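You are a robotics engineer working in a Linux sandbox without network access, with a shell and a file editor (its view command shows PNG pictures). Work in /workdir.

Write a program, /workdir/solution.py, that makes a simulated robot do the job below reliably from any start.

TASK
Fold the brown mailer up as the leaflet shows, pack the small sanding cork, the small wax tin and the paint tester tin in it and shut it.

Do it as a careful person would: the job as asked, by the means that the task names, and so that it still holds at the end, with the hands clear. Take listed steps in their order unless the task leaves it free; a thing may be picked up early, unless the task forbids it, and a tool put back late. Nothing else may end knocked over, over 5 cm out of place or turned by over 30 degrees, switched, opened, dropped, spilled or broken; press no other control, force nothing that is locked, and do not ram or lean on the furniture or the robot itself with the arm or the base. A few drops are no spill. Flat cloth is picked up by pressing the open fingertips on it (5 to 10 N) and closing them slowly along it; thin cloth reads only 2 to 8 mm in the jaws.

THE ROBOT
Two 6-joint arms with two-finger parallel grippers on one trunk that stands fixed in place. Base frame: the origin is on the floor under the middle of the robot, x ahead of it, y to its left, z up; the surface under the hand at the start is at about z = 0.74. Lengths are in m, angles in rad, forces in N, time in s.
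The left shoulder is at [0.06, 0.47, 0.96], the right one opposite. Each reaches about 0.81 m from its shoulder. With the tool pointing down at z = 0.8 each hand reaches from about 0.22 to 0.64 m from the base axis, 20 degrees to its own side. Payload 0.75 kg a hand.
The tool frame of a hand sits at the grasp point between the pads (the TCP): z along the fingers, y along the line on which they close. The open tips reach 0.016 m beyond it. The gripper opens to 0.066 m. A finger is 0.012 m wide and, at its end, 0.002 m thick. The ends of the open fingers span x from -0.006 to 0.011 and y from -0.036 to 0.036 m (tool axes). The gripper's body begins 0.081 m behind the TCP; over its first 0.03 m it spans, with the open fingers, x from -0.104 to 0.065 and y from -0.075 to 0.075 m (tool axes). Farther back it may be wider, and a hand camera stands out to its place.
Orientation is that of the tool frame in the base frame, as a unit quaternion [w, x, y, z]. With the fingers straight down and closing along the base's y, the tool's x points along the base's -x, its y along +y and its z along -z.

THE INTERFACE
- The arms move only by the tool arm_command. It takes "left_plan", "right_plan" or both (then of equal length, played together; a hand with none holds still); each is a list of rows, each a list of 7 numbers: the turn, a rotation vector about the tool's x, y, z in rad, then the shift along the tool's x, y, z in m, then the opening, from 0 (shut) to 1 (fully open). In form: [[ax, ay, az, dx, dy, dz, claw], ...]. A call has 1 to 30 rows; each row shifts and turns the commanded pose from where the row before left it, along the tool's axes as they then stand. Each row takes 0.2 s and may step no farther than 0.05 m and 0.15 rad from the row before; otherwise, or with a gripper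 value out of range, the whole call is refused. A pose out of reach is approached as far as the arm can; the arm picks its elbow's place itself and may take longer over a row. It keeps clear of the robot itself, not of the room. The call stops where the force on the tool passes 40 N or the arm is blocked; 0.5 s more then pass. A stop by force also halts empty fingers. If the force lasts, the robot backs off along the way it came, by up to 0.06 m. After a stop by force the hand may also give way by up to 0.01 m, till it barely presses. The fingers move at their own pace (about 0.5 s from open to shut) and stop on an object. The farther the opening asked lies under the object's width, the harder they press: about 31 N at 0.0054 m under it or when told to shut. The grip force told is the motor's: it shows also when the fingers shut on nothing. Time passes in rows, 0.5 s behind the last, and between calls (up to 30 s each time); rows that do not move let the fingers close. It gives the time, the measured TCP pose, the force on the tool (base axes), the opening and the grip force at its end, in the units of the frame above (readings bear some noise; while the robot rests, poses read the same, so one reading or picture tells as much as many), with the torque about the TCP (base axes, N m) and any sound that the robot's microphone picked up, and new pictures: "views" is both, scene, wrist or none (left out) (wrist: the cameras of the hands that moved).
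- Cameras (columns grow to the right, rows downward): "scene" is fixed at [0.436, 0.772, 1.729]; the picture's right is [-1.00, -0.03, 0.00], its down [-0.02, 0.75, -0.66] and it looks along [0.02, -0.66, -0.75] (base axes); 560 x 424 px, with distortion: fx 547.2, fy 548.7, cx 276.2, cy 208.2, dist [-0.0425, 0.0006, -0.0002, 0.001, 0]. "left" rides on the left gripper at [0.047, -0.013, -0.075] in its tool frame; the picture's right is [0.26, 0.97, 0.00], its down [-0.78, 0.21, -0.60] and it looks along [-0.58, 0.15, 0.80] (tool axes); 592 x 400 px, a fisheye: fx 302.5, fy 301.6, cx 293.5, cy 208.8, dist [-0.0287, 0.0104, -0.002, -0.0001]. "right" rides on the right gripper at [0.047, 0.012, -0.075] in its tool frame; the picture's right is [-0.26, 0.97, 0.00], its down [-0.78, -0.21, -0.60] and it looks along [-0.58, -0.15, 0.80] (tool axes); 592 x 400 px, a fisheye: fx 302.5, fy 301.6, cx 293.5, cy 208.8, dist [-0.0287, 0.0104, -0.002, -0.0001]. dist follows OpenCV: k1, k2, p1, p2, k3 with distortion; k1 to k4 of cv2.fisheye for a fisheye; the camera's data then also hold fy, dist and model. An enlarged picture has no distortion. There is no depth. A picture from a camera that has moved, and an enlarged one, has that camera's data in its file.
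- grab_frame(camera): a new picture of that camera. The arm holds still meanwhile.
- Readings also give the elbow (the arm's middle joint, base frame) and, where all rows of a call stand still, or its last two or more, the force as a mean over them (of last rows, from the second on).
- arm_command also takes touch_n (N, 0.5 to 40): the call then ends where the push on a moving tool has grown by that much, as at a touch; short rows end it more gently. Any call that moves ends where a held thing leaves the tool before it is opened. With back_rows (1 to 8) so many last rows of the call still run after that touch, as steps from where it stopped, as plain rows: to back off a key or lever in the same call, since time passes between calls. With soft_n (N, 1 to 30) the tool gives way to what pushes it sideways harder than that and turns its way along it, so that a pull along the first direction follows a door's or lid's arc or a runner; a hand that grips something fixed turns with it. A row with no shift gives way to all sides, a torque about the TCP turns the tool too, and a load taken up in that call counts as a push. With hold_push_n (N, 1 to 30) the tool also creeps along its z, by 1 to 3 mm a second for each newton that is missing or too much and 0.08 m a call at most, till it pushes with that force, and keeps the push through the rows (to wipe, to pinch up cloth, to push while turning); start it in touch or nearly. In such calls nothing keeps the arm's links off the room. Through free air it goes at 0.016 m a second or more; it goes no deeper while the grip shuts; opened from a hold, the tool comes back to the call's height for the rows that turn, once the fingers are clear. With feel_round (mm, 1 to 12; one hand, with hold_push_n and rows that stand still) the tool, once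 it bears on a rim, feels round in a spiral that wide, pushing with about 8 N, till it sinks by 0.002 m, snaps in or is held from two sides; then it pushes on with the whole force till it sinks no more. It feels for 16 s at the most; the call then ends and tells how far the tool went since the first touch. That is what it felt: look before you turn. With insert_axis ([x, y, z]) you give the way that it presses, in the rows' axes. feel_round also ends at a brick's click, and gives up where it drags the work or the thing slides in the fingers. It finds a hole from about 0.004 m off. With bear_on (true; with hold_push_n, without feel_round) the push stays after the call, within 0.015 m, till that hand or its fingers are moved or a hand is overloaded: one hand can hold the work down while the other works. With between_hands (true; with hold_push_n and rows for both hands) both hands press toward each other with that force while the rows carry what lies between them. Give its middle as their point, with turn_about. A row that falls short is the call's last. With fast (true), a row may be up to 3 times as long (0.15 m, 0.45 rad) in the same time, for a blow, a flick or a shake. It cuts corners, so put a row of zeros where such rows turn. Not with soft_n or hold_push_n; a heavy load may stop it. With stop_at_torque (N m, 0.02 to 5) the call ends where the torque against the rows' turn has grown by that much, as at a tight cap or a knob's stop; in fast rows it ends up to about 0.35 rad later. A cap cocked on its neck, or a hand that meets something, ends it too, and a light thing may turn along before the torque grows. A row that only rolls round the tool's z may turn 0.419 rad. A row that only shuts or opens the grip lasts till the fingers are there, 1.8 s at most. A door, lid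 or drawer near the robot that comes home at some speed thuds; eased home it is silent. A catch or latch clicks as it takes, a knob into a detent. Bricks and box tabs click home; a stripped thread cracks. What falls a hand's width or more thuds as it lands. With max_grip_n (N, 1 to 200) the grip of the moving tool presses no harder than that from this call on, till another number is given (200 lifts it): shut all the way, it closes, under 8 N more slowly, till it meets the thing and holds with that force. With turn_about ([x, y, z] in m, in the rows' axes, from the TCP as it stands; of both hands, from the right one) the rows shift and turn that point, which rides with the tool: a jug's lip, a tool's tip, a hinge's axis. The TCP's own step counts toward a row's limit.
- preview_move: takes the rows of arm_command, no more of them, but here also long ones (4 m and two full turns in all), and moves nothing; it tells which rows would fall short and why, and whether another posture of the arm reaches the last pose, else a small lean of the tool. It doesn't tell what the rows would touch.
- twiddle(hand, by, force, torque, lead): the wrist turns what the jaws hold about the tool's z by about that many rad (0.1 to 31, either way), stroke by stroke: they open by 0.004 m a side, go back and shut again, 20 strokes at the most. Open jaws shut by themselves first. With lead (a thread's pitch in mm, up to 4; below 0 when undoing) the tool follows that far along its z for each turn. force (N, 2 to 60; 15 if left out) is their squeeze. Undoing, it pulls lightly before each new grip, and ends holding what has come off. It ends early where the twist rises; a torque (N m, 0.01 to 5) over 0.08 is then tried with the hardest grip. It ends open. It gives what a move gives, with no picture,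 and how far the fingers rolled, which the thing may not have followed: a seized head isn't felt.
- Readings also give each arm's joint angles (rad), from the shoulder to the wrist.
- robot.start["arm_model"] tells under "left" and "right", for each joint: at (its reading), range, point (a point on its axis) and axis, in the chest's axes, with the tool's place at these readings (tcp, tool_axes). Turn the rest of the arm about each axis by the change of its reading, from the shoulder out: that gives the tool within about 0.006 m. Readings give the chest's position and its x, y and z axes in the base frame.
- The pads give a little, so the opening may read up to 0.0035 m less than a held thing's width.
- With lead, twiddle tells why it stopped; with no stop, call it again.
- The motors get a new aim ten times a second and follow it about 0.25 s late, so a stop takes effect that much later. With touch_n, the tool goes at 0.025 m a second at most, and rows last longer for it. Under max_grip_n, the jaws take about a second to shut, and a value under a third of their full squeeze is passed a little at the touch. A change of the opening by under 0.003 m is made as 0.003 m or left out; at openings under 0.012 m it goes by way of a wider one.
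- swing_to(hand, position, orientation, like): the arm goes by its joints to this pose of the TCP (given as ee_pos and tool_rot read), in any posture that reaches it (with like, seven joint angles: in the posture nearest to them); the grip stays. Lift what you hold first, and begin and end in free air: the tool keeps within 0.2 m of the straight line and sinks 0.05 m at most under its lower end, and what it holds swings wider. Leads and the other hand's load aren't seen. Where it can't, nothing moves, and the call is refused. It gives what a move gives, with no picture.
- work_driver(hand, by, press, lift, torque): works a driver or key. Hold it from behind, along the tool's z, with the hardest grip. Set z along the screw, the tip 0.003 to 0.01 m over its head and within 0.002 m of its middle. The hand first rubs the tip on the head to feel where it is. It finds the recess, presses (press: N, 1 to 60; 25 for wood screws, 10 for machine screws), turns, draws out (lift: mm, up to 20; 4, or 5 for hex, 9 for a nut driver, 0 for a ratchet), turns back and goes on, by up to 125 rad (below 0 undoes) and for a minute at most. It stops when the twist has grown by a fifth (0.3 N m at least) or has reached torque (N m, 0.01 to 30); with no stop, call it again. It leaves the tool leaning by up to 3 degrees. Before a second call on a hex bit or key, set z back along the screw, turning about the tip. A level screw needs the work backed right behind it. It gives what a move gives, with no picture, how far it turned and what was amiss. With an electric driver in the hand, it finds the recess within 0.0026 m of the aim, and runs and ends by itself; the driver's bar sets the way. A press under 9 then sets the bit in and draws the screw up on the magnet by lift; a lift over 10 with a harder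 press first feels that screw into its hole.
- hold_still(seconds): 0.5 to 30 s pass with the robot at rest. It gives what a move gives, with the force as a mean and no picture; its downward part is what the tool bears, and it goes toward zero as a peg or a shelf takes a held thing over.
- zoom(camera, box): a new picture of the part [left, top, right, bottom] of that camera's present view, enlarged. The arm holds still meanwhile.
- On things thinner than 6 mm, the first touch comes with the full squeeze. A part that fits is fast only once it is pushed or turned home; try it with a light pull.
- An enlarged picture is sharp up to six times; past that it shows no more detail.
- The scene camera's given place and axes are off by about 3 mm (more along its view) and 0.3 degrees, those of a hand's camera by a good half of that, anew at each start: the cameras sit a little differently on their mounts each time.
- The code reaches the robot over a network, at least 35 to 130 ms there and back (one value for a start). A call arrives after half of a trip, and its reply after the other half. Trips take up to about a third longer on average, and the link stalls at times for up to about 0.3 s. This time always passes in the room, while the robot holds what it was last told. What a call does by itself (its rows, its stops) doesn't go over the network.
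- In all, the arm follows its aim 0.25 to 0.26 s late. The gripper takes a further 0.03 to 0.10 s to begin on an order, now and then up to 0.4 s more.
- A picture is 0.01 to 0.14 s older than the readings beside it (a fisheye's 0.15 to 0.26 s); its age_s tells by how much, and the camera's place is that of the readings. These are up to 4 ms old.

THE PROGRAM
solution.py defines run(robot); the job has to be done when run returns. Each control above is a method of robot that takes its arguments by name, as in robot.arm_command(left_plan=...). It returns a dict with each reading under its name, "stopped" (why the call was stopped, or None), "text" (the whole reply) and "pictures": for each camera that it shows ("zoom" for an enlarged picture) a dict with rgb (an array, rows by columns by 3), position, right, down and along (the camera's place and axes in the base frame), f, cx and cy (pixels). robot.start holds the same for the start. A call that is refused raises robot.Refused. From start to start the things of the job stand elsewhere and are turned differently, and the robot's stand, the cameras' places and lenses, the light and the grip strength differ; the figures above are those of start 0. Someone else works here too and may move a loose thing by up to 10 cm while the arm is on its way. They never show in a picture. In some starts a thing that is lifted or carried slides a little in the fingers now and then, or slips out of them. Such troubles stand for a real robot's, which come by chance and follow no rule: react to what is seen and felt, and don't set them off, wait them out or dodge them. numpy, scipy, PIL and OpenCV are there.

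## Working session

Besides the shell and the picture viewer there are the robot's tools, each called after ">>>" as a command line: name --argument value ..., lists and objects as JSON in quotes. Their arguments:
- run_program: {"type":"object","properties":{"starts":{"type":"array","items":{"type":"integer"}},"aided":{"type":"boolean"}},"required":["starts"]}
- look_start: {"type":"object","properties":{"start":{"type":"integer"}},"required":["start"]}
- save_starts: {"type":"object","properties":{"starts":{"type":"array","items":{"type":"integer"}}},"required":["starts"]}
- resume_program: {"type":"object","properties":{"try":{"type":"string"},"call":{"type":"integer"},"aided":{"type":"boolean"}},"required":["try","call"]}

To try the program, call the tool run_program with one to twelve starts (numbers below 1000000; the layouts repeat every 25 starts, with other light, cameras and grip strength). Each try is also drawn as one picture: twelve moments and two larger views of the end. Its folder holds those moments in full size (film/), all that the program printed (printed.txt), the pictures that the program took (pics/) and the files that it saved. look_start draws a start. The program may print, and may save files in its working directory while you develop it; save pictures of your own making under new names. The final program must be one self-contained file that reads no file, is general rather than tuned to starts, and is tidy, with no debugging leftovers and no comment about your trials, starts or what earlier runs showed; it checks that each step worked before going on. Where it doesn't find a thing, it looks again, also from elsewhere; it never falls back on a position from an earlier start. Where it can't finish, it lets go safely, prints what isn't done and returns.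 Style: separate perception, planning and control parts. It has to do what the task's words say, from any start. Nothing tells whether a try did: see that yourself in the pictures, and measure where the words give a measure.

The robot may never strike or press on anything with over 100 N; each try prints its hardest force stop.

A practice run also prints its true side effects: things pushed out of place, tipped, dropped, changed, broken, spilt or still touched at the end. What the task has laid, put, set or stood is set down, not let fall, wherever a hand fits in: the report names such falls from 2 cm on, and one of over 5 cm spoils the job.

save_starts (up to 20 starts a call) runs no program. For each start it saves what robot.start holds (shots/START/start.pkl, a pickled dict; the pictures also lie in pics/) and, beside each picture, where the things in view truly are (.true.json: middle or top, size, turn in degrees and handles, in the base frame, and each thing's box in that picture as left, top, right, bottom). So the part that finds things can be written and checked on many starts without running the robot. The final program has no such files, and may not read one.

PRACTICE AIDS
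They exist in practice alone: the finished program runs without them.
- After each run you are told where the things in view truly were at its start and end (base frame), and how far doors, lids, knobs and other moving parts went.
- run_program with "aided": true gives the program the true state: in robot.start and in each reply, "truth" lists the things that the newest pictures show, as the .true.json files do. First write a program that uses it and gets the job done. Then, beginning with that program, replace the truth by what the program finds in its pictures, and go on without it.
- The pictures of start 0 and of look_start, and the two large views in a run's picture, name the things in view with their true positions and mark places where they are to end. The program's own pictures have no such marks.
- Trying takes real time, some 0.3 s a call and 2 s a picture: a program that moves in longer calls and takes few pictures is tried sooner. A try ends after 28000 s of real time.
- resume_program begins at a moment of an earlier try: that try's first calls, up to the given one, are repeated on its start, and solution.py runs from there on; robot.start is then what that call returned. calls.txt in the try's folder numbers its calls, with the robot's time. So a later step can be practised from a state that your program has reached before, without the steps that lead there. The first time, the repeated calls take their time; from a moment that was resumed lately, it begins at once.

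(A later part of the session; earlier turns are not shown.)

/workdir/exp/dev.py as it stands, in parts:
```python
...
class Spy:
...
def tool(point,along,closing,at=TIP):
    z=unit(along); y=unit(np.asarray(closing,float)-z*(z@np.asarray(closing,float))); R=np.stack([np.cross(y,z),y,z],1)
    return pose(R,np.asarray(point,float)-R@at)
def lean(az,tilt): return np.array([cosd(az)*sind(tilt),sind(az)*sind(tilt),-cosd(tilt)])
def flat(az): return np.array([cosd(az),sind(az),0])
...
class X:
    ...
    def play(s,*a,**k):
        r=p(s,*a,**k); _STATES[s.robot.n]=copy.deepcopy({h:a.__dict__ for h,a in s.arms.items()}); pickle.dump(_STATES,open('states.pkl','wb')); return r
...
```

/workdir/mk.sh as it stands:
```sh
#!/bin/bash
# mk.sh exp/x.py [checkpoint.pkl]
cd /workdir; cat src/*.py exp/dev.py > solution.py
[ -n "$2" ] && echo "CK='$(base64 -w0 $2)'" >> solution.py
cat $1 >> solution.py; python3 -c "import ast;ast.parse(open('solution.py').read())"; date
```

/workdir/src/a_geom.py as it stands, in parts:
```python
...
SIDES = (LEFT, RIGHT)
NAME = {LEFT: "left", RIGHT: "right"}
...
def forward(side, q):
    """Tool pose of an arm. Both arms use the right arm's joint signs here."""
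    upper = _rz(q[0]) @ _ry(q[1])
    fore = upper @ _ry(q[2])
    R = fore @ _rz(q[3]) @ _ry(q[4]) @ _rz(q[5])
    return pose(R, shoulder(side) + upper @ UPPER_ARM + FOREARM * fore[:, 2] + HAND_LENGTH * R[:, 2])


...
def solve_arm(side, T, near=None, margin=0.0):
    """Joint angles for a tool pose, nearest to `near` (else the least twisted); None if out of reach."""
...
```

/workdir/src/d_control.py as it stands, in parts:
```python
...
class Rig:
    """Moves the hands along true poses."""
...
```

>>> run_program --starts '[19,44,69,94]' --aided true

```text
start 19: the program ran to its end; ended at 177 s after 130 calls; force stops 0; side effects: wm box is still touched; picture: runs/017_start19/film.png
truly, at the start (base frame, m): brown mailer middle [0.297, -0.059, 0.741], turned -90.0 degrees; small sanding cork middle [0.324, 0.331, 0.749], turned 111.0 degrees; brown mailer inside top [0.301, -0.059, 0.743], turned -90.0 degrees; small wax tin middle [0.401, 0.208, 0.75], turned 74.0 degrees; paint tester tin middle [0.493, 0.274, 0.753], turned -133.0 degrees; brown mailer back wall middle [0.38, -0.059, 0.741], turned to -0.0 degrees (shut 90.0, open 0.0); brown mailer left back ear middle [0.378, 0.05, 0.741], turned to 0.0 degrees (shut 90.0, open 0.0); brown mailer left outer wall middle [0.296, 0.058, 0.741], turned to -0.0 degrees (shut 90.0, open 0.0); brown mailer left wall top middle [0.296, 0.091, 0.741], turned to 0.0 degrees (shut 90.0, open 0.0); brown mailer lid middle [0.461, -0.059, 0.741], turned to -0.0 degrees (shut 90.0, open 0.0); brown mailer left lid wing middle [0.461, 0.04, 0.741], turned to 0.0 degrees (shut 90.0, open 0.0); brown mailer front wall middle [0.214, -0.059, 0.741], turned to -0.0 degrees (shut 90.0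, open 0.0); brown mailer left inner wall middle [0.296, 0.123, 0.741], turned to 0.0 degrees (shut 90.0, open 0.0); brown mailer left front ear middle [0.215, 0.049, 0.741], turned to -0.0 degrees (shut 90.0, open 0.0); brown mailer right back ear middle [0.378, -0.167, 0.741], turned to 0.0 degrees (shut 90.0, open 0.0); brown mailer right outer wall middle [0.297, -0.177, 0.741], turned to -0.0 degrees (shut 90.0, open 0.0)
truly, at the end (base frame, m): brown mailer middle [0.321, -0.056, 0.741], turned -97.0 degrees; small sanding cork middle [0.324, 0.331, 0.749], turned 111.0 degrees; brown mailer inside top [0.325, -0.057, 0.743], turned -97.0 degrees; small wax tin middle [0.401, 0.208, 0.75], turned 74.0 degrees; paint tester tin middle [0.493, 0.274, 0.753], turned -133.0 degrees; brown mailer left outer wall middle [0.335, 0.06, 0.742], turned to 0.0 degrees (shut 90.0, open 0.0); brown mailer right back ear middle [0.389, -0.174, 0.742], turned to -0.0 degrees (shut 90.0, open 0.0); brown mailer left back ear middle [0.415, 0.042, 0.742], turned to 0.1 degrees (shut 90.0, open 0.0); brown mailer right lid wing middle [0.473, -0.173, 0.742], turned to 0.7 degrees (shut 90.0, open 0.0); brown mailer back wall middle [0.404, -0.066, 0.741], turned to 0.0 degrees (shut 90.0, open 0.0); brown mailer left wall top middle [0.339, 0.093, 0.742], turned to -0.0 degrees (shut 90.0, open 0.0); brown mailer left front ear middle [0.253, 0.061, 0.742], turned to 0.0 degrees (shut 90.0, open 0.0); brown mailer left inner wall middle [0.343, 0.124, 0.742], turned to -0.0 degrees (shut 90.0, open 0.0); brown mailer front wall middle [0.239, -0.046, 0.742], turned to 0.1 degrees (shut 90.0, open 0.0); brown mailer right outer wall middle [0.307, -0.173, 0.742], turned to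 0.0 degrees (shut 90.0, open 0.0); brown mailer right wall top middle [0.303, -0.205, 0.742], turned to 0.0 degrees (shut 90.0, open 0.0)
truly, parts that move: brown mailer back wall turns from 90 (shut) to 0 (open) degrees: -0 at the start, -0.1 to -0 on the way, 0 at the end; brown mailer left back ear turns from 90 (shut) to 0 (open) degrees: 0 at the start, 0 to 0.1 on the way, 0.1 at the end; brown mailer left outer wall turns from 90 (shut) to 0 (open) degrees: -0 at the start, -0 to 0.1 on the way, 0 at the end; brown mailer left wall top turns from 90 (shut) to 0 (open) degrees: 0 at the start, 0 to 0 on the way, -0 at the end; brown mailer lid turns from 90 (shut) to 0 (open) degrees: -0 at the start, -0 to -0 on the way, -0 at the end; brown mailer left lid wing turns from 90 (shut) to 0 (open) degrees: 0 at the start, 0 to 0 on the way, 0 at the end; brown mailer front wall turns from 90 (shut) to 0 (open) degrees: -0 at the start, -0 to 0.1 on the way, 0.1 at the end; brown mailer left inner wall turns from 90 (shut) to 0 (open) degrees: 0 at the start, 0 to 0 on the way, -0 at the end

start 44: the program ran to its end; ended at 176 s after 126 calls; force stops 6, the hardest at 53 N; side effects: wm box is still touched; picture: runs/017_start44/film.png
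truly, at the start (base frame, m): brown mailer middle [0.297, -0.059, 0.741], turned -90.0 degrees; small sanding cork middle [0.324, 0.331, 0.749], turned 111.0 degrees; brown mailer inside top [0.301, -0.059, 0.743], turned -90.0 degrees; small wax tin middle [0.401, 0.208, 0.75], turned 74.0 degrees; paint tester tin middle [0.493, 0.274, 0.753], turned -133.0 degrees; brown mailer back wall middle [0.38, -0.059, 0.741], turned to -0.0 degrees (shut 90.0, open 0.0); brown mailer left back ear middle [0.378, 0.05, 0.741], turned to 0.0 degrees (shut 90.0, open 0.0); brown mailer left outer wall middle [0.296, 0.058, 0.741], turned to -0.0 degrees (shut 90.0, open 0.0); brown mailer lid middle [0.461, -0.059, 0.741], turned to -0.0 degrees (shut 90.0, open 0.0); brown mailer left wall top middle [0.296, 0.091, 0.741], turned to 0.0 degrees (shut 90.0, open 0.0); brown mailer front wall middle [0.214, -0.059, 0.741], turned to -0.0 degrees (shut 90.0, open 0.0); brown mailer left lid wing middle [0.461, 0.04, 0.741], turned to 0.0 degrees (shut 90.0, open 0.0); brown mailer right back ear middle [0.378, -0.167, 0.741], turned to 0.0 degrees (shut 90.0, open 0.0); brown mailer right outer wall middle [0.297, -0.177, 0.741], turned to -0.0 degrees (shut 90.0, open 0.0); brown mailer left front ear middle [0.215, 0.049, 0.741], turned to -0.0 degrees (shut 90.0, open 0.0); brown mailer left inner wall middle [0.296, 0.123, 0.741], turned to 0.0 degrees (shut 90.0, open 0.0)
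truly, at the end (base frame, m): brown mailer middle [0.323, -0.052, 0.741], turned -94.0 degrees; small sanding cork middle [0.324, 0.331, 0.749], turned 111.0 degrees; brown mailer inside top [0.327, -0.053, 0.743], turned -94.0 degrees; small wax tin middle [0.401, 0.208, 0.75], turned 74.0 degrees; paint tester tin middle [0.493, 0.274, 0.753], turned -133.0 degrees; brown mailer right back ear middle [0.396, -0.167, 0.742], turned to 0.1 degrees (shut 90.0, open 0.0); brown mailer left outer wall middle [0.332, 0.065, 0.742], turned to 0.0 degrees (shut 90.0, open 0.0); brown mailer left back ear middle [0.412, 0.05, 0.742], turned to 0.0 degrees (shut 90.0, open 0.0); brown mailer right lid wing middle [0.48, -0.162, 0.742], turned to 0.1 degrees (shut 90.0, open 0.0); brown mailer back wall middle [0.406, -0.059, 0.742], turned to 0.1 degrees (shut 90.0, open 0.0); brown mailer right outer wall middle [0.314, -0.17, 0.741], turned to -0.0 degrees (shut 90.0, open 0.0); brown mailer right wall top middle [0.312, -0.202, 0.742], turned to 1.3 degrees (shut 90.0, open 0.0); brown mailer left wall top middle [0.334, 0.097, 0.742], turned to -0.0 degrees (shut 90.0, open 0.0); brown mailer right inner wall middle [0.31, -0.234, 0.742], turned to 0.0 degrees (shut 90.0, open 0.0); brown mailer left front ear middle [0.25, 0.062, 0.742], turned to 0.0 degrees (shut 90.0, open 0.0); brown mailer front wall middle [0.241, -0.046, 0.742], turned to 0.1 degrees (shut 90.0, open 0.0)
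truly, parts that move: brown mailer back wall turns from 90 (shut) to 0 (open) degrees: -0 at the start, -0 to 0.1 on the way, 0.1 at the end; brown mailer left back ear turns from 90 (shut) to 0 (open) degrees: 0 at the start, 0 to 0 on the way, 0 at the end; brown mailer left outer wall turns from 90 (shut) to 0 (open) degrees: -0 at the start, -0 to 0.1 on the way, 0 at the end; brown mailer lid turns from 90 (shut) to 0 (open) degrees: -0 at the start, -0 to -0 on the way, -0 at the end; brown mailer left wall top turns from 90 (shut) to 0 (open) degrees: 0 at the start, 0 to 0 on the way, -0 at the end; brown mailer front wall turns from 90 (shut) to 0 (open) degrees: -0 at the start, -0 to 0.1 on the way, 0.1 at the end; brown mailer left lid wing turns from 90 (shut) to 0 (open) degrees: 0 at the start, 0 to 0 on the way, 0 at the end; brown mailer right back ear turns from 90 (shut) to 0 (open) degrees: 0 at the start, -0.1 to 0.3 on the way, 0.1 at the end

start 69: the program ran to its end; ended at 138 s after 116 calls; force stops 36, the hardest at 63 N; side effects: wm box is still touched; picture: runs/017_start69/film.png
truly, at the start (base frame, m): brown mailer middle [0.297, -0.059, 0.741], turned -90.0 degrees; small sanding cork middle [0.324, 0.331, 0.749], turned 111.0 degrees; brown mailer inside top [0.301, -0.059, 0.743], turned -90.0 degrees; small wax tin middle [0.4, 0.208, 0.75], turned 74.0 degrees; paint tester tin middle [0.493, 0.274, 0.753], turned -133.0 degrees; brown mailer back wall middle [0.38, -0.059, 0.741], turned to -0.0 degrees (shut 90.0, open 0.0); brown mailer left back ear middle [0.378, 0.05, 0.741], turned to 0.0 degrees (shut 90.0, open 0.0); brown mailer left outer wall middle [0.296, 0.059, 0.741], turned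 to -0.0 degrees (shut 90.0, open 0.0); brown mailer lid middle [0.461, -0.058, 0.741], turned to -0.0 degrees (shut 90.0, open 0.0); brown mailer right back ear middle [0.379, -0.167, 0.741], turned to 0.0 degrees (shut 90.0, open 0.0); brown mailer front wall middle [0.214, -0.059, 0.741], turned to -0.0 degrees (shut 90.0, open 0.0); brown mailer right outer wall middle [0.297, -0.176, 0.741], turned to -0.0 degrees (shut 90.0, open 0.0); brown mailer left wall top middle [0.296, 0.091, 0.741], turned to 0.0 degrees (shut 90.0, open 0.0); brown mailer left lid wing middle [0.461, 0.04, 0.741], turned to 0.0 degrees (shut 90.0, open 0.0); brown mailer left front ear middle [0.215, 0.049, 0.741], turned to -0.0 degrees (shut 90.0, open 0.0); brown mailer right lid wing middle [0.462, -0.157, 0.741], turned to 0.0 degrees (shut 90.0, open 0.0)
truly, at the end (base frame, m): brown mailer middle [0.326, -0.055, 0.741], turned -97.0 degrees; small sanding cork middle [0.324, 0.331, 0.749], turned 111.0 degrees; brown mailer inside top [0.33, -0.056, 0.743], turned -97.0 degrees; paint tester tin middle [0.493, 0.274, 0.753], turned -133.0 degrees; brown mailer right inner wall middle [0.304, -0.235, 0.746], turned to 4.1 degrees (shut 90.0, open 0.0); brown mailer left outer wall middle [0.34, 0.062, 0.742], turned to 0.0 degrees (shut 90.0, open 0.0); brown mailer left back ear middle [0.42, 0.043, 0.742], turned to 0.1 degrees (shut 90.0, open 0.0); brown mailer right wall top middle [0.307, -0.204, 0.742], turned to 4.2 degrees (shut 90.0, open 0.0); brown mailer back wall middle [0.408, -0.065, 0.742], turned to 0.0 degrees (shut 90.0, open 0.0); brown mailer left wall top middle [0.344, 0.094, 0.742], turned to -0.0 degrees (shut 90.0, open 0.0); brown mailer right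 outer wall middle [0.311, -0.172, 0.742], turned to 0.1 degrees (shut 90.0, open 0.0); brown mailer left front ear middle [0.258, 0.063, 0.742], turned to 0.1 degrees (shut 90.0, open 0.0); brown mailer front wall middle [0.244, -0.045, 0.742], turned to 0.1 degrees (shut 90.0, open 0.0); brown mailer left inner wall middle [0.348, 0.125, 0.742], turned to -0.0 degrees (shut 90.0, open 0.0); brown mailer right back ear middle [0.393, -0.173, 0.742], turned to 0.1 degrees (shut 90.0, open 0.0); brown mailer left lid wing middle [0.501, 0.022, 0.742], turned to 0.1 degrees (shut 90.0, open 0.0)
truly, parts that move: brown mailer back wall turns from 90 (shut) to 0 (open) degrees: -0 at the start, -0 to 0.1 on the way, 0 at the end; brown mailer left back ear turns from 90 (shut) to 0 (open) degrees: 0 at the start, 0 to 0.2 on the way, 0.1 at the end; brown mailer left outer wall turns from 90 (shut) to 0 (open) degrees: -0 at the start, -0 to 0.1 on the way, 0 at the end; brown mailer lid turns from 90 (shut) to 0 (open) degrees: -0 at the start, -0 to -0 on the way, -0 at the end; brown mailer right back ear turns from 90 (shut) to 0 (open) degrees: 0 at the start, 0 to 0.1 on the way, 0.1 at the end; brown mailer front wall turns from 90 (shut) to 0 (open) degrees: -0 at the start, -0 to 0.1 on the way, 0.1 at the end; brown mailer right outer wall turns from 90 (shut) to 0 (open) degrees: -0 at the start, -0 to 0.1 on the way, 0.1 at the end; brown mailer left wall top turns from 90 (shut) to 0 (open) degrees: 0 at the start, 0 to 0 on the way, -0 at the end

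start 94: the program ran to its end; ended at 195 s after 134 calls; force stops 0; side effects: wm box is still touched; wm box back is still touched; picture: runs/017_start94/film.png
truly, at the start (base frame, m): brown mailer middle [0.297, -0.059, 0.741], turned -90.0 degrees; small sanding cork middle [0.324, 0.331, 0.749], turned 111.0 degrees; brown mailer inside top [0.301, -0.059, 0.743], turned -90.0 degrees; small wax tin middle [0.401, 0.208, 0.75], turned 74.0 degrees; paint tester tin middle [0.493, 0.274, 0.753], turned -133.0 degrees; brown mailer back wall middle [0.38, -0.059, 0.741], turned to -0.0 degrees (shut 90.0, open 0.0); brown mailer left back ear middle [0.378, 0.05, 0.741], turned to 0.0 degrees (shut 90.0, open 0.0); brown mailer left outer wall middle [0.296, 0.058, 0.741], turned to -0.0 degrees (shut 90.0, open 0.0); brown mailer lid middle [0.461, -0.059, 0.741], turned to -0.0 degrees (shut 90.0, open 0.0); brown mailer left wall top middle [0.296, 0.091, 0.741], turned to 0.0 degrees (shut 90.0, open 0.0); brown mailer left lid wing middle [0.461, 0.04, 0.741], turned to 0.0 degrees (shut 90.0, open 0.0); brown mailer front wall middle [0.214, -0.059, 0.741], turned to -0.0 degrees (shut 90.0, open 0.0); brown mailer right back ear middle [0.378, -0.167, 0.741], turned to 0.0 degrees (shut 90.0, open 0.0); brown mailer left front ear middle [0.215, 0.049, 0.741], turned to -0.0 degrees (shut 90.0, open 0.0); brown mailer right outer wall middle [0.297, -0.177, 0.741], turned to -0.0 degrees (shut 90.0, open 0.0); brown mailer left inner wall middle [0.296, 0.123, 0.741], turned to 0.0 degrees (shut 90.0, open 0.0)
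truly, at the end (base frame, m): brown mailer middle [0.321, -0.053, 0.741], turned -93.0 degrees; small sanding cork middle [0.324, 0.331, 0.749], turned 111.0 degrees; brown mailer inside top [0.325, -0.053, 0.743], turned -93.0 degrees; small wax tin middle [0.401, 0.208, 0.75], turned 74.0 degrees; paint tester tin middle [0.493, 0.274, 0.753], turned -133.0 degrees; brown mailer left outer wall middle [0.327, 0.064, 0.742], turned to 0.0 degrees (shut 90.0, open 0.0); brown mailer left back ear middle [0.408, 0.051, 0.742], turned to 0.1 degrees (shut 90.0, open 0.0); brown mailer right back ear middle [0.397, -0.166, 0.742], turned to 0.1 degrees (shut 90.0, open 0.0); brown mailer back wall middle [0.404, -0.057, 0.741], turned to 0.0 degrees (shut 90.0, open 0.0); brown mailer right lid wing middle [0.481, -0.159, 0.742], turned to 0.6 degrees (shut 90.0, open 0.0); brown mailer left wall top middle [0.329, 0.097, 0.742], turned to -0.0 degrees (shut 90.0, open 0.0); brown mailer left front ear middle [0.245, 0.059, 0.742], turned to 0.0 degrees (shut 90.0, open 0.0); brown mailer left inner wall middle [0.33, 0.128, 0.742], turned to -0.0 degrees (shut 90.0, open 0.0); brown mailer right outer wall middle [0.316, -0.17, 0.742], turned to 0.0 degrees (shut 90.0, open 0.0); brown mailer front wall middle [0.239, -0.049, 0.742], turned to 0.1 degrees (shut 90.0, open 0.0); brown mailer right wall top middle [0.314, -0.203, 0.742], turned to 0.9 degrees (shut 90.0, open 0.0)
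truly, parts that move: brown mailer back wall turns from 90 (shut) to 0 (open) degrees: -0 at the start, -0.1 to -0 on the way, 0 at the end; brown mailer left back ear turns from 90 (shut) to 0 (open) degrees: 0 at the start, 0 to 0.1 on the way, 0.1 at the end; brown mailer left outer wall turns from 90 (shut) to 0 (open) degrees: -0 at the start, -0 to 0.1 on the way, 0 at the end; brown mailer lid turns from 90 (shut) to 0 (open) degrees: -0 at the start, -0 to -0 on the way, -0 at the end; brown mailer left wall top turns from 90 (shut) to 0 (open) degrees: 0 at the start, 0 to 0 on the way, -0 at the end; brown mailer left lid wing turns from 90 (shut) to 0 (open) degrees: 0 at the start, 0 to 0 on the way, 0 at the end; brown mailer front wall turns from 90 (shut) to 0 (open) degrees: -0 at the start, -0 to 0.1 on the way, 0.1 at the end; brown mailer right back ear turns from 90 (shut) to 0 (open) degrees: 0 at the start, -0.1 to 1.1 on the way, 0.1 at the end
```

```bash
cd /workdir; grep -h -E "RESULT|stopped|calib" runs/017*/log.txt | cut -c1-220
```

```text
calib [-0.5  0.6 -0.6  1.8  0.4 -2.  -1.5  0.1  1.1  0.2  1.6  0.6  0.4 -0.4  0.4  0.1 -1.   0.8  0.7 -0.6 -1.2 -1.6  1.1  0.6] 0.30377444837260414
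RESULT right inner wall pad 6 2 3 [0.0, 0.0, 0.2] [0.0, 0.0, 0.2] None [0, 0, 0]
RESULT front wall pad 6 4 3 [0.1] [0.1] None [0]
RESULT back wall pad 6 2 12 [-0.0, -0.0, -0.0] [-0.0, -0.0, -0.0] None [0, 0, -11]
RESULT right inner wall pad 40 8 12 [0.0, 0.0, 0.1] [0.0, 0.0, 0.1] None [0, 0, 0]
RESULT front wall pad 6 4 3 [0.1] [0.1] None [0]
RESULT back wall pad 6 8 3 [0.0, -0.0, 0.0] [0.0, -0.0, 0.0] None [0, 0, -11]
RESULT right inner wall pad 6 8 3 [0.0, 0.0, 0.1] [0.0, 0.0, 0.1] None [0, 0, -1]
RESULT front wall pad 6 8 12 [0.1] [0.1] None [0]
RESULT back wall pad 6 8 3 [-0.0, -0.0, -0.0] [0.0, -0.0, -0.0] None [0, 0, -11]
calib [-0.5  0.5 -0.5  1.8  0.4 -1.9  0.1 -0.7 -0.7 -0.5  1.   0.4  0.4 -0.4  0.5  0.1 -1.1  0.8  1.  -0.9  2.6 -0.7  0.9  0.5] 0.29391412501067726
RESULT right inner wall pad 20 4 3 [0.8, 0.7, 0.2] [0.8, 0.7, 0.2] [0.1, -0.1, 0.0] [0, 0, 0]
RESULT front wall pad 6 8 3 [0.1] [0.1] None [0]
RESULT back wall pad 6 8 12 [0.0, 0.3, -0.0] [0.0, 0.3, -0.0] None [0, 0, -11]
RESULT right inner wall pad 6 2 3 [0.1, -0.0, 0.2] [0.1, -0.0, 0.2] None [0, 0, 0]
RESULT front wall pad 6 2 12 [0.1] [0.1] None [0]
RESULT back wall pad 6 8 12 [0.0, -0.0, -0.0] [0.0, 0.0, -0.0] None [0, 0, -11]
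RESULT right inner wall pad 6 2 3 [0.0, -0.0, 0.1] [0.0, -0.0, 0.1] None [-1, 0, 0]
RESULT front wall pad 6 8 3 [0.1] [0.1] None [0]
  call 121 {'stopped': 'stopped in row 3 (right hand): the force on the tool passed its limit at 47 N (the readings are from after the stop); the commanded pose is now the measured one'}
  call 122 {'stopped': 'stopped in row 3 (right hand): the force on the tool passed its limit at 47 N (the readings are from after the stop); the commanded pose is now the measured one'}
  call 123 {'stopped': 'stopped in row 3 (right hand): the force on the tool passed its limit at 46 N (the readings are from after the stop); the commanded pose is now the measured one'}
  call 124 {'stopped': 'stopped in row 3 (right hand): the force on the tool passed its limit at 49 N (the readings are from after the stop); the commanded pose is now the measured one'}
  call 125 {'stopped': 'stopped in row 3 (right hand): the force on the tool passed its limit at 53 N (the readings are from after the stop); the commanded pose is now the measured one'}
  call 126 {'stopped': 'stopped in row 3 (right hand): the force on the tool passed its limit at 46 N (the readings are from after the stop); the commanded pose is now the measured one'}
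RESULT back wall pad 6 8 3 [0.0, 0.1, -0.0] [0.1, 0.1, -0.0] None [0, 0, -7]
calib [-0.5  0.4 -0.5  1.8  0.3 -2.1 -0.4  0.5  1.2 -0.8  1.5  0.5  0.4 -0.5  0.5  0.1 -1.1  0.8  0.3 -0.9  0.9 -0.4 -0.1 -0.1] 0.3183000869834614
RESULT right inner wall pad 20 8 12 [21.4, 21.6, 0.0] [4.6, 4.4, 0.1] [3.9, 4.0, -0.0] [0, 0, 0]
RESULT front wall pad 6 8 12 [0.1] [0.1] None [0]
RESULT back wall pad 6 8 12 [0.0, 0.1, -0.0] [0.0, 0.1, -0.0] None [0, 0, -11]
  call 75 {'stopped': 'stopped in row 3 (right hand): the force on the tool passed its limit at 47 N (the readings are from after the stop); the commanded pose is now the measured one'}
RESULT right inner wall pad 40 4 3 [4.1, 4.2, 0.1] [4.1, 4.2, 0.1] [4.1, 4.2, 0.1] [0, 0, 0]
  call 82 {'stopped': 'stopped in row 1 (right hand): the force on the tool passed its limit at 48 N (the readings are from after the stop); the commanded pose is now the measured one'}
  call 83 {'stopped': 'stopped in row 3 (right hand): the force on the tool passed its limit at 56 N (the readings are from after the stop); the commanded pose is now the measured one', 'right hand out of reach, approach
  call 84 {'stopped': 'stopped in row 3 (right hand): the force on the tool passed its limit at 63 N (the readings are from after the stop); the commanded pose is now the measured one', 'right hand out of reach, approach
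  call 85 {'stopped': 'stopped in row 3 (right hand): the force on the tool passed its limit at 58 N (the readings are from after the stop); the commanded pose is now the measured one', 'right hand out of reach, approach
  call 86 {'stopped': 'stopped in row 3 (right hand): the force on the tool passed its limit at 54 N (the readings are from after the stop); the commanded pose is now the measured one', 'right hand out of reach, approach
  call 87 {'stopped': 'stopped in row 3 (right hand): the force on the tool passed its limit at 45 N (the readings are from after the stop); the commanded pose is now the measured one'}
RESULT front wall pad 6 4 12 [0.1] [0.1] None [0]
  call 88 {'stopped': 'stopped in row 3 (right hand): the force on the tool passed its limit at 53 N (the readings are from after the stop); the commanded pose is now the measured one'}
  call 89 {'stopped': 'stopped in row 2 (right hand): the force on the tool passed its limit at 47 N (the readings are from after the stop); the commanded pose is now the measured one'}
  call 90 {'stopped': 'stopped in row 3 (right hand): the force on the tool passed its limit at 45 N (the readings are from after the stop); the commanded pose is now the measured one', 'right hand out of reach, approach
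  call 91 {'stopped': 'stopped in row 3 (right hand): the force on the tool passed its limit at 46 N (the readings are from after the stop); the commanded pose is now the measured one'}
  call 92 {'stopped': 'stopped in row 3 (right hand): the force on the tool passed its limit at 44 N (the readings are from after the stop); the commanded pose is now the measured one', 'right hand out of reach, approach
  call 93 {'stopped': 'stopped in row 3 (right hand): the force on the tool passed its limit at 45 N (the readings are from after the stop); the commanded pose is now the measured one'}
  call 94 {'stopped': 'stopped in row 3 (right hand): the force on the tool passed its limit at 61 N (the readings are from after the stop); the commanded pose is now the measured one'}
RESULT back wall pad 6 2 3 [0.0, 0.1, -0.0] [0.0, 0.1, -0.0] None [0, -28, -39]
  call 95 {'stopped': 'stopped in row 3 (right hand): the force on the tool passed its limit at 56 N (the readings are from after the stop); the commanded pose is now the measured one'}
  call 96 {'stopped': 'stopped in row 3 (right hand): the force on the tool passed its limit at 46 N (the readings are from after the stop); the commanded pose is now the measured one'}
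  call 97 {'stopped': 'stopped in row 3 (right hand): the force on the tool passed its limit at 46 N (the readings are from after the stop); the commanded pose is now the measured one'}
  call 98 {'stopped': 'stopped in row 3 (right hand): the force on the tool passed its limit at 47 N (the readings are from after the stop); the commanded pose is now the measured one'}
  call 99 {'stopped': 'stopped in row 3 (right hand): the force on the tool passed its limit at 45 N (the readings are from after the stop); the commanded pose is now the measured one'}
  call 100 {'stopped': 'stopped in row 3 (right hand): the force on the tool passed its limit at 56 N (the readings are from after the stop); the commanded pose is now the measured one'}
  call 101 {'stopped': 'stopped in row 3 (right hand): the force on the tool passed its limit at 50 N (the readings are from after the stop); the commanded pose is now the measured one'}
  call 102 {'stopped': 'stopped in row 3 (right hand): the force on the tool passed its limit at 47 N (the readings are from after the stop); the commanded pose is now the measured one'}
RESULT right inner wall pad 6 2 12 [4.1, 4.2, 0.1] [4.1, 4.2, 0.1] [4.1, 4.2, 0.1] [0, 0, 0]
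  call 103 {'stopped': 'stopped in row 3 (right hand): the force on the tool passed its limit at 60 N (the readings are from after the stop); the commanded pose is now the measured one'}
  call 104 {'stopped': 'stopped in row 3 (right hand): the force on the tool passed its limit at 45 N (the readings are from after the stop); the commanded pose is now the measured one'}
  call 105 {'stopped': 'stopped in row 3 (right hand): the force on the tool passed its limit at 46 N (the readings are from after the stop); the commanded pose is now the measured one'}
  call 106 {'stopped': 'stopped in row 3 (right hand): the force on the tool passed its limit at 46 N (the readings are from after the stop); the commanded pose is now the measured one'}
  call 107 {'stopped': 'stopped in row 3 (right hand): the force on the tool passed its limit at 55 N (the readings are from after the stop); the commanded pose is now the measured one'}
  call 108 {'stopped': 'stopped in row 3 (right hand): the force on the tool passed its limit at 45 N (the readings are from after the stop); the commanded pose is now the measured one'}
  call 109 {'stopped': 'stopped in row 3 (right hand): the force on the tool passed its limit at 47 N (the readings are from after the stop); the commanded pose is now the measured one'}
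RESULT front wall pad 6 4 3 [0.1] [0.1] None [0]
  call 110 {'stopped': 'stopped in row 3 (right hand): the force on the tool passed its limit at 47 N (the readings are from after the stop); the commanded pose is now the measured one'}
  call 111 {'stopped': 'stopped in row 3 (right hand): the force on the tool passed its limit at 45 N (the readings are from after the stop); the commanded pose is now the measured one'}
  call 112 {'stopped': 'stopped in row 3 (right hand): the force on the tool passed its limit at 50 N (the readings are from after the stop); the commanded pose is now the measured one'}
  call 113 {'stopped': 'stopped in row 3 (right hand): the force on the tool passed its limit at 45 N (the readings are from after the stop); the commanded pose is now the measured one'}
  call 114 {'stopped': 'stopped in row 3 (right hand): the force on the tool passed its limit at 54 N (the readings are from after the stop); the commanded pose is now the measured one'}
  call 115 {'stopped': 'stopped in row 3 (right hand): the force on the tool passed its limit at 46 N (the readings are from after the stop); the commanded pose is now the measured one'}
  call 116 {'stopped': 'stopped in row 3 (right hand): the force on the tool passed its limit at 47 N (the readings are from after the stop); the commanded pose is now the measured one'}
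RESULT back wall pad 6 2 3 [0.0, 0.1, -0.0] [0.0, 0.1, -0.0] None [0, 0, -61]
calib [-0.5  0.5 -0.5  1.8  0.3 -2.  -0.5 -1.2  1.1 -0.8  2.   0.6  0.4 -0.4  0.4  0.2 -1.   0.8  0.4 -0.3  2.5 -0.3  0.9  0.5] 0.2827807921086535
RESULT right inner wall pad 6 8 3 [3.4, -1.0, 0.1] [3.4, -1.0, 0.1] [3.2, -1.1, 0.1] [0, 0, 0]
RESULT front wall pad 6 4 12 [0.1] [0.1] None [0]
RESULT back wall pad 6 4 12 [0.0, 1.1, -0.0] [0.0, 1.1, -0.0] [0.0, 1.1, -0.0] [0, 0, -11]
RESULT right inner wall pad 6 4 3 [31.6, 16.1, 1.7] [10.7, 1.8, -0.0] [8.1, 0.8, 0.0] [0, 0, 0]
RESULT front wall pad 6 4 3 [0.1] [0.1] None [0]
RESULT back wall pad 6 4 12 [0.0, -0.0, -0.0] [0.0, -0.0, -0.0] None [0, 0, -11]
RESULT right inner wall pad 20 4 3 [8.2, 0.8, 0.0] [8.2, 0.8, 0.0] [8.2, 0.8, 0.0] [0, -2, -3]
RESULT front wall pad 6 2 12 [0.1] [0.1] None [0]
RESULT back wall pad 6 4 3 [0.0, 0.1, -0.0] [0.0, 0.1, -0.0] None [0, 0, -10]
```

```bash
cd /workdir && grep -v -E "^cal" runs/017_start19/log.txt | cut -c1-170 | head -36; grep -v -E "^cal" runs/017_start69/log.txt | cut -c1-200 | sed -n '19,30p'
```

```text
23 55 l [  0.  60. 120.] -> [  0.3  59.7 118.5] F [ 4.6 -8.3 -2.9]  box [0.297, -0.059, 0.741] -90.0 0
30 61 l [ 0.  45.   3.2] -> [-0.6 44.3  3.3] F [-1.9  4.8  3.9]  
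31 65 l [63.4 54.3  3.3] -> [57.1 51.5  2.5] F [-6.4  6.5  5.1]  box [0.327, -0.058, 0.741] -93.0 0
32 67 l [57.1 51.5  2.5] -> [56.2 52.4  2.7] F [ 5.9 -9.1  7. ]  box [0.327, -0.057, 0.741] -93.0 0
39 79 r [  -0.  -211.7    1.5] -> [   1.1 -212.2    2.5] F [2.  0.7 4.1]  
40 80 r [   0.  -207.2    2.5] -> [   0.1 -208.1    3.5] F [-5.2 -7.5  3.2]  
41 84 r [   0.1 -191.4   43.8] -> [  -0.5 -190.4   43.5] F [ 0.6  0.2 -6.2]  
42 87 r [   0.1 -195.6   78. ] -> [   0.9 -196.8   77.5] F [ 0.5  0.1 -5.7]  box [0.326, -0.057, 0.741] -93.0 0
RESULT right inner wall pad 6 2 3 [0.0, 0.0, 0.2] [0.0, 0.0, 0.2] None [0, 0, 0]
  call 44 {'right hand out of reach, approached as far as the arm can': "row 3 (row 3: the arm would meet the robot's body; short by 0.017 m and 0.0 rad)"}
  call 45 {'right hand out of reach, approached as far as the arm can': "row 1 (row 1: the arm would meet the robot's body; short by 0.01 m and 0.017 rad)"}
  call 46 {'right hand out of reach, approached as far as the arm can': "row 1 (row 1: the arm would meet the robot's body; short by 0.01 m and 0.017 rad)"}
  call 47 {'right hand out of reach, approached as far as the arm can': "row 1 (row 1: the arm would meet the robot's body; short by 0.01 m and 0.017 rad)"}
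  call 48 {'right hand out of reach, approached as far as the arm can': "row 1 (row 1: the arm would meet the robot's body; short by 0.01 m and 0.017 rad)"}
  call 49 {'right hand out of reach, approached as far as the arm can': "row 1 (row 1: the arm would meet the robot's body; short by 0.011 m and 0.017 rad)"}
50 101 r [-116.   -50.     1.5] -> [-113.7  -49.7   25.8] F [2.2 2.  4.2]  box [0.326, -0.056, 0.741] -93.0 0
51 106 r [-111.5  -50.    25.8] -> [-93.7 -40.5  58.7] F [ 0.3  1.  -6.1]  box [0.326, -0.056, 0.741] -94.0 0
52 111 r [-84.9 -40.5  89.5] -> [-65.6 -27.7 119.5] F [ 0.5  1.7 -5.2]  
53 113 r [-90.  -40.5 122.7] -> [-85.9 -20.1 154.2] F [ 1.   1.1 -4.5]  
RESULT front wall pad 6 4 3 [0.1] [0.1] None [0]
61 128 r [ 112.6 -102.     1.5] -> [ 110.3 -104.8    3.3] F [-2.  -2.5 11.5]  
62 130 r [ 108.1 -102.     3.3] -> [ 105.9 -103.6    4.2] F [ 7.3  5.2 -3.9]  
63 132 r [  97.6 -103.6   33.2] -> [  92.4 -100.    32.7] F [ 6.3  5.3 -4.6]  
64 134 r [ 102.7 -103.6   66.4] -> [108.6 -98.5  65.3] F [-0.8  0.9 -5.4]  
RESULT back wall pad 6 2 12 [-0.0, -0.0, -0.0] [-0.0, -0.0, -0.0] None [0, 0, -11]
72 152 r [  -0.  -211.7    1.5] -> [ -23.  -226.6    2.2] F [-0.9 -0.8 10.7]  
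73 154 r [   0.  -207.2    2.2] -> [ -22.5 -225.9    2.4] F [ -4.7 -15.9  18.8]  
74 157 r [ -22.5 -209.2   42.7] -> [ -39.  -219.    46.3] F [ 0.3 -0.4 -5.7]  
75 158 r [ -22.5 -213.5   77. ] -> [ -28.5 -218.7   83.5] F [-0.1  0.5 -4.7]  
RESULT right inner wall pad 40 8 12 [0.0, 0.0, 0.1] [0.0, 0.0, 0.1] None [0, 0, 0]
  call 77 {'right hand out of reach, approached as far as the arm can': "row 1 (row 1: the arm would meet the robot's body; short by 0.017 m and 0.017 rad)"}
  call 78 {'right hand out of reach, approached as far as the arm can': "row 1 (row 1: the arm would meet the robot's body; short by 0.015 m and 0.035 rad)"}
  call 79 {'right hand out of reach, approached as far as the arm can': "row 1 (row 1: the arm would meet the robot's body; short by 0.015 m and 0.035 rad)"}
  call 80 {'right hand out of reach, approached as far as the arm can': "row 1 (row 1: the arm would meet the robot's body; short by 0.014 m and 0.035 rad)"}
  call 81 {'right hand out of reach, approached as far as the arm can': "row 1 (row 1: the arm would meet the robot's body; short by 0.015 m and 0.035 rad)"}
  call 82 {'right hand out of reach, approached as far as the arm can': "row 1 (row 1: the arm would meet the robot's body; short by 0.016 m and 0.035 rad)"}
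54 113 r [-71.6 -56.6  61.6] -> [-45.4 -62.1  80.2] F [-1.2 -0.5 -4.9] right wall top=4 right inner wall=4? 
55 115 r [-76.7 -56.6  94.7] -> [-78.8 -51.1 114.4] F [ 0.6  0.5 -4.5] right wall top=4? right inner wall=4? 
RESULT front wall pad 6 8 12 [0.1] [0.1] None [0]
63 129 r [ 112.6 -102.     1.5] -> [ 111.4 -105.     1.9] F [-2.8 -1.8  9.7] right wall top=4 right inner wall=4 
64 132 r [ 108.1 -102.     1.9] -> [ 102.5 -103.3    2.3] F [12.8  2.3 -3. ] right wall top=4 right inner wall=4 box [0.328, -0.055, 0.741] -95.0 0
65 134 r [  94.2 -103.3   31.2] -> [ 71.7 -91.1  28.8] F [ 6.8  6.9 -5.7] right wall top=4 right inner wall=4 box [0.325, -0.055, 0.741] -97.0 0
66 136 r [  99.2 -103.3   64.4] -> [ 102.2 -101.6   68.7] F [ 0.4  0.9 -5.5] right wall top=4 right inner wall=4? 
RESULT back wall pad 6 8 12 [0.0, 0.1, -0.0] [0.0, 0.1, -0.0] None [0, 0, -11]
74 154 r [  -0.  -211.7    1.5] -> [ -10.2 -216.6    1.2] F [-7.2 -9.8 27.5] right wall top=4 right inner wall=4 
  call 75 {'stopped': 'stopped in row 3 (right hand): the force on the tool passed its limit at 47 N (the readings are from after the stop); the commanded pose is now the measured one'}
75 156 r [   0.  -207.2    1.2] -> [ -10.4 -216.2    1.5] F [-2.6 -0.4  5. ] right wall top=4 right inner wall=4 
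  call 76 {'right hand out of reach, approached as far as the arm can': "row 1 (row 1: the arm would meet the robot's body; short by 0.021 m and 0.0 rad)"}
```

```bash
cd /workdir
cat > exp/e9.py <<'EOF'
def run(robot):
    R=Spy(robot); rig=Rig(R); rng=np.random.default_rng(1); D=[]
    for a in rig.arms.values(): a.lead_up*=0; a.lead_down*=0
    def rec(k): D.append((k,{s:(solve_arm(s,a.command,a.q),a.q.copy(),a.force,np.array(R.last[NAME[s]+'_torque'])) for s,a in rig.arms.items()}))
    for i in range(12):
        while True:
            p=np.array([rng.uniform(330,480),rng.uniform(150,300),rng.uniform(860,900)]); az=rng.uniform(-110,-30); t=rng.uniform(0,62); c=rng.choice([0,90]); 
            T={s:tool(p*[1,s,1],lean(s*az,t),flat(s*(az-c)+90)) for s in SIDES}
            q={s:solve_arm(s,T[s],rig.arms[s].aim,.15) for s in SIDES}
            if all(v is not None and abs(v[4])>.3 for v in q.values()): break
        n=int(max(np.abs(q[s]-rig.arms[s].aim).max() for s in SIDES)/.1)+2
        rig.play({s:[(v,np.zeros(3)) for v in np.linspace(rig.arms[s].aim,q[s],n)[1:]] for s in SIDES},True)
        for sg in (1,-1):
            rig.play({s:[(rig.arms[s].aim+sg*.025*k,np.zeros(3)) for k in (1,2,3)] for s in SIDES},True); rec(sg)
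            rig.play({s:[(rig.arms[s].aim+sg*.003*k,np.zeros(3)) for k in (1,2)] for s in SIDES},True); rec(sg*2)
    pickle.dump(D,open('D.pkl','wb'))
EOF
./mk.sh exp/e9.py
```

```text
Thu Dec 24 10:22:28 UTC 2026
```

>>> run_program --starts '[19,3]' --aided true

```text
start 19: the program ran to its end; ended at 113 s after 63 calls; force stops 0; side effects: none; picture: runs/018_start19/film.png
truly, at the start (base frame, m): brown mailer middle [0.297, -0.059, 0.741], turned -90.0 degrees; small sanding cork middle [0.324, 0.331, 0.749], turned 111.0 degrees; brown mailer inside top [0.301, -0.059, 0.743], turned -90.0 degrees; small wax tin middle [0.401, 0.208, 0.75], turned 74.0 degrees; paint tester tin middle [0.493, 0.274, 0.753], turned -133.0 degrees; brown mailer back wall middle [0.38, -0.059, 0.741], turned to -0.0 degrees (shut 90.0, open 0.0); brown mailer left back ear middle [0.378, 0.05, 0.741], turned to 0.0 degrees (shut 90.0, open 0.0); brown mailer left outer wall middle [0.296, 0.058, 0.741], turned to -0.0 degrees (shut 90.0, open 0.0); brown mailer left wall top middle [0.296, 0.091, 0.741], turned to 0.0 degrees (shut 90.0, open 0.0); brown mailer lid middle [0.461, -0.059, 0.741], turned to -0.0 degrees (shut 90.0, open 0.0); brown mailer left lid wing middle [0.461, 0.04, 0.741], turned to 0.0 degrees (shut 90.0, open 0.0); brown mailer front wall middle [0.214, -0.059, 0.741], turned to -0.0 degrees (shut 90.0, open 0.0); brown mailer left inner wall middle [0.296, 0.123, 0.741], turned to 0.0 degrees (shut 90.0, open 0.0); brown mailer left front ear middle [0.215, 0.049, 0.741], turned to -0.0 degrees (shut 90.0, open 0.0); brown mailer right back ear middle [0.378, -0.167, 0.741], turned to 0.0 degrees (shut 90.0, open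 0.0); brown mailer right outer wall middle [0.297, -0.177, 0.741], turned to -0.0 degrees (shut 90.0, open 0.0)
truly, at the end (base frame, m): brown mailer middle [0.297, -0.059, 0.741], turned -90.0 degrees; small sanding cork middle [0.324, 0.331, 0.749], turned 111.0 degrees; brown mailer inside top [0.301, -0.059, 0.743], turned -90.0 degrees; small wax tin middle [0.401, 0.208, 0.75], turned 74.0 degrees; paint tester tin middle [0.493, 0.274, 0.753], turned -133.0 degrees; brown mailer right inner wall middle [0.297, -0.241, 0.741], turned to 0.0 degrees (shut 90.0, open 0.0); brown mailer right wall top middle [0.297, -0.209, 0.741], turned to 0.0 degrees (shut 90.0, open 0.0); brown mailer right outer wall middle [0.297, -0.177, 0.741], turned to -0.0 degrees (shut 90.0, open 0.0); brown mailer right back ear middle [0.378, -0.167, 0.741], turned to 0.0 degrees (shut 90.0, open 0.0); brown mailer left inner wall middle [0.296, 0.123, 0.741], turned to 0.0 degrees (shut 90.0, open 0.0); brown mailer right front ear middle [0.215, -0.168, 0.741], turned to -0.0 degrees (shut 90.0, open 0.0); brown mailer left wall top middle [0.296, 0.091, 0.741], turned to 0.0 degrees (shut 90.0, open 0.0); brown mailer right lid wing middle [0.462, -0.157, 0.741], turned to 0.0 degrees (shut 90.0, open 0.0); brown mailer left outer wall middle [0.296, 0.058, 0.741], turned to -0.0 degrees (shut 90.0, open 0.0); brown mailer back wall middle [0.38, -0.059, 0.741], turned to -0.0 degrees (shut 90.0, open 0.0); brown mailer left back ear middle [0.378, 0.05, 0.741], turned to 0.0 degrees (shut 90.0, open 0.0)
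truly, parts that move: brown mailer back wall turns from 90 (shut) to 0 (open) degrees: -0 at the start, -0 to -0 on the way, -0 at the end; brown mailer left back ear turns from 90 (shut) to 0 (open) degrees: 0 at the start, 0 to 0 on the way, 0 at the end; brown mailer left outer wall turns from 90 (shut) to 0 (open) degrees: -0 at the start, -0 to -0 on the way, -0 at the end; brown mailer left wall top turns from 90 (shut) to 0 (open) degrees: 0 at the start, 0 to 0 on the way, 0 at the end; brown mailer lid turns from 90 (shut) to 0 (open) degrees: -0 at the start, -0 to -0 on the way, -0 at the end; brown mailer left lid wing turns from 90 (shut) to 0 (open) degrees: 0 at the start, 0 to 0 on the way, 0 at the end; brown mailer front wall turns from 90 (shut) to 0 (open) degrees: -0 at the start, -0 to -0 on the way, -0 at the end; brown mailer left inner wall turns from 90 (shut) to 0 (open) degrees: 0 at the start, 0 to 0 on the way, 0 at the end

start 3: the program ran to its end; ended at 112 s after 63 calls; force stops 0; side effects: none; picture: runs/018_start3/film.png
truly, at the start (base frame, m): brown mailer middle [0.398, -0.101, 0.741], turned -116.0 degrees; small sanding cork middle [0.458, 0.174, 0.749], turned -173.0 degrees; brown mailer inside top [0.401, -0.103, 0.743], turned -116.0 degrees; small wax tin middle [0.284, 0.09, 0.75], turned -121.0 degrees; paint tester tin middle [0.576, 0.023, 0.753], turned -50.0 degrees; brown mailer right outer wall middle [0.347, -0.207, 0.741], turned to -0.0 degrees (shut 90.0, open 0.0); brown mailer right wall top middle [0.333, -0.236, 0.741], turned to 0.0 degrees (shut 90.0, open 0.0); brown mailer right back ear middle [0.424, -0.234, 0.741], turned to 0.0 degrees (shut 90.0, open 0.0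); brown mailer right inner wall middle [0.319, -0.265, 0.741], turned to 0.0 degrees (shut 90.0, open 0.0); brown mailer right front ear middle [0.277, -0.164, 0.741], turned to -0.0 degrees (shut 90.0, open 0.0); brown mailer back wall middle [0.473, -0.137, 0.741], turned to -0.0 degrees (shut 90.0, open 0.0); brown mailer front wall middle [0.323, -0.065, 0.741], turned to 0.0 degrees (shut 90.0, open 0.0); brown mailer right lid wing middle [0.504, -0.261, 0.741], turned to 0.0 degrees (shut 90.0, open 0.0); brown mailer left front ear middle [0.371, 0.032, 0.741], turned to -0.0 degrees (shut 90.0, open 0.0); brown mailer lid middle [0.546, -0.172, 0.741], turned to -0.0 degrees (shut 90.0, open 0.0); brown mailer left inner wall middle [0.476, 0.062, 0.741], turned to 0.0 degrees (shut 90.0, open 0.0)
truly, at the end (base frame, m): brown mailer middle [0.398, -0.101, 0.741], turned -116.0 degrees; small sanding cork middle [0.458, 0.174, 0.749], turned -173.0 degrees; brown mailer inside top [0.401, -0.103, 0.743], turned -116.0 degrees; small wax tin middle [0.284, 0.09, 0.75], turned -121.0 degrees; paint tester tin middle [0.576, 0.023, 0.753], turned -50.0 degrees; brown mailer right wall top middle [0.333, -0.236, 0.741], turned to 0.0 degrees (shut 90.0, open 0.0); brown mailer right inner wall middle [0.319, -0.265, 0.741], turned to 0.0 degrees (shut 90.0, open 0.0); brown mailer right outer wall middle [0.347, -0.207, 0.741], turned to -0.0 degrees (shut 90.0, open 0.0); brown mailer right front ear middle [0.277, -0.164, 0.741], turned to -0.0 degrees (shut 90.0, open 0.0); brown mailer right back ear middle [0.424, -0.234, 0.741], turned to 0.0 degrees (shut 90.0, open 0.0); brown mailer right lid wing middle [0.504, -0.261, 0.741], turned to 0.0 degrees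 (shut 90.0, open 0.0); brown mailer front wall middle [0.323, -0.065, 0.741], turned to 0.0 degrees (shut 90.0, open 0.0); brown mailer back wall middle [0.473, -0.137, 0.741], turned to -0.0 degrees (shut 90.0, open 0.0); brown mailer left front ear middle [0.371, 0.032, 0.741], turned to -0.0 degrees (shut 90.0, open 0.0); brown mailer lid middle [0.546, -0.172, 0.741], turned to -0.0 degrees (shut 90.0, open 0.0); brown mailer left inner wall middle [0.476, 0.062, 0.741], turned to 0.0 degrees (shut 90.0, open 0.0)
truly, parts that move: brown mailer right outer wall turns from 90 (shut) to 0 (open) degrees: -0 at the start, -0 to -0 on the way, -0 at the end; brown mailer right wall top turns from 90 (shut) to 0 (open) degrees: 0 at the start, 0 to 0 on the way, 0 at the end; brown mailer right back ear turns from 90 (shut) to 0 (open) degrees: 0 at the start, 0 to 0 on the way, 0 at the end; brown mailer right inner wall turns from 90 (shut) to 0 (open) degrees: 0 at the start, 0 to 0 on the way, 0 at the end; brown mailer right front ear turns from 90 (shut) to 0 (open) degrees: -0 at the start, -0 to -0 on the way, -0 at the end; brown mailer back wall turns from 90 (shut) to 0 (open) degrees: -0 at the start, -0 to -0 on the way, -0 at the end; brown mailer front wall turns from 90 (shut) to 0 (open) degrees: 0 at the start, 0 to 0 on the way, 0 at the end; brown mailer right lid wing turns from 90 (shut) to 0 (open) degrees: 0 at the start, 0 to 0 on the way, 0 at the end
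```

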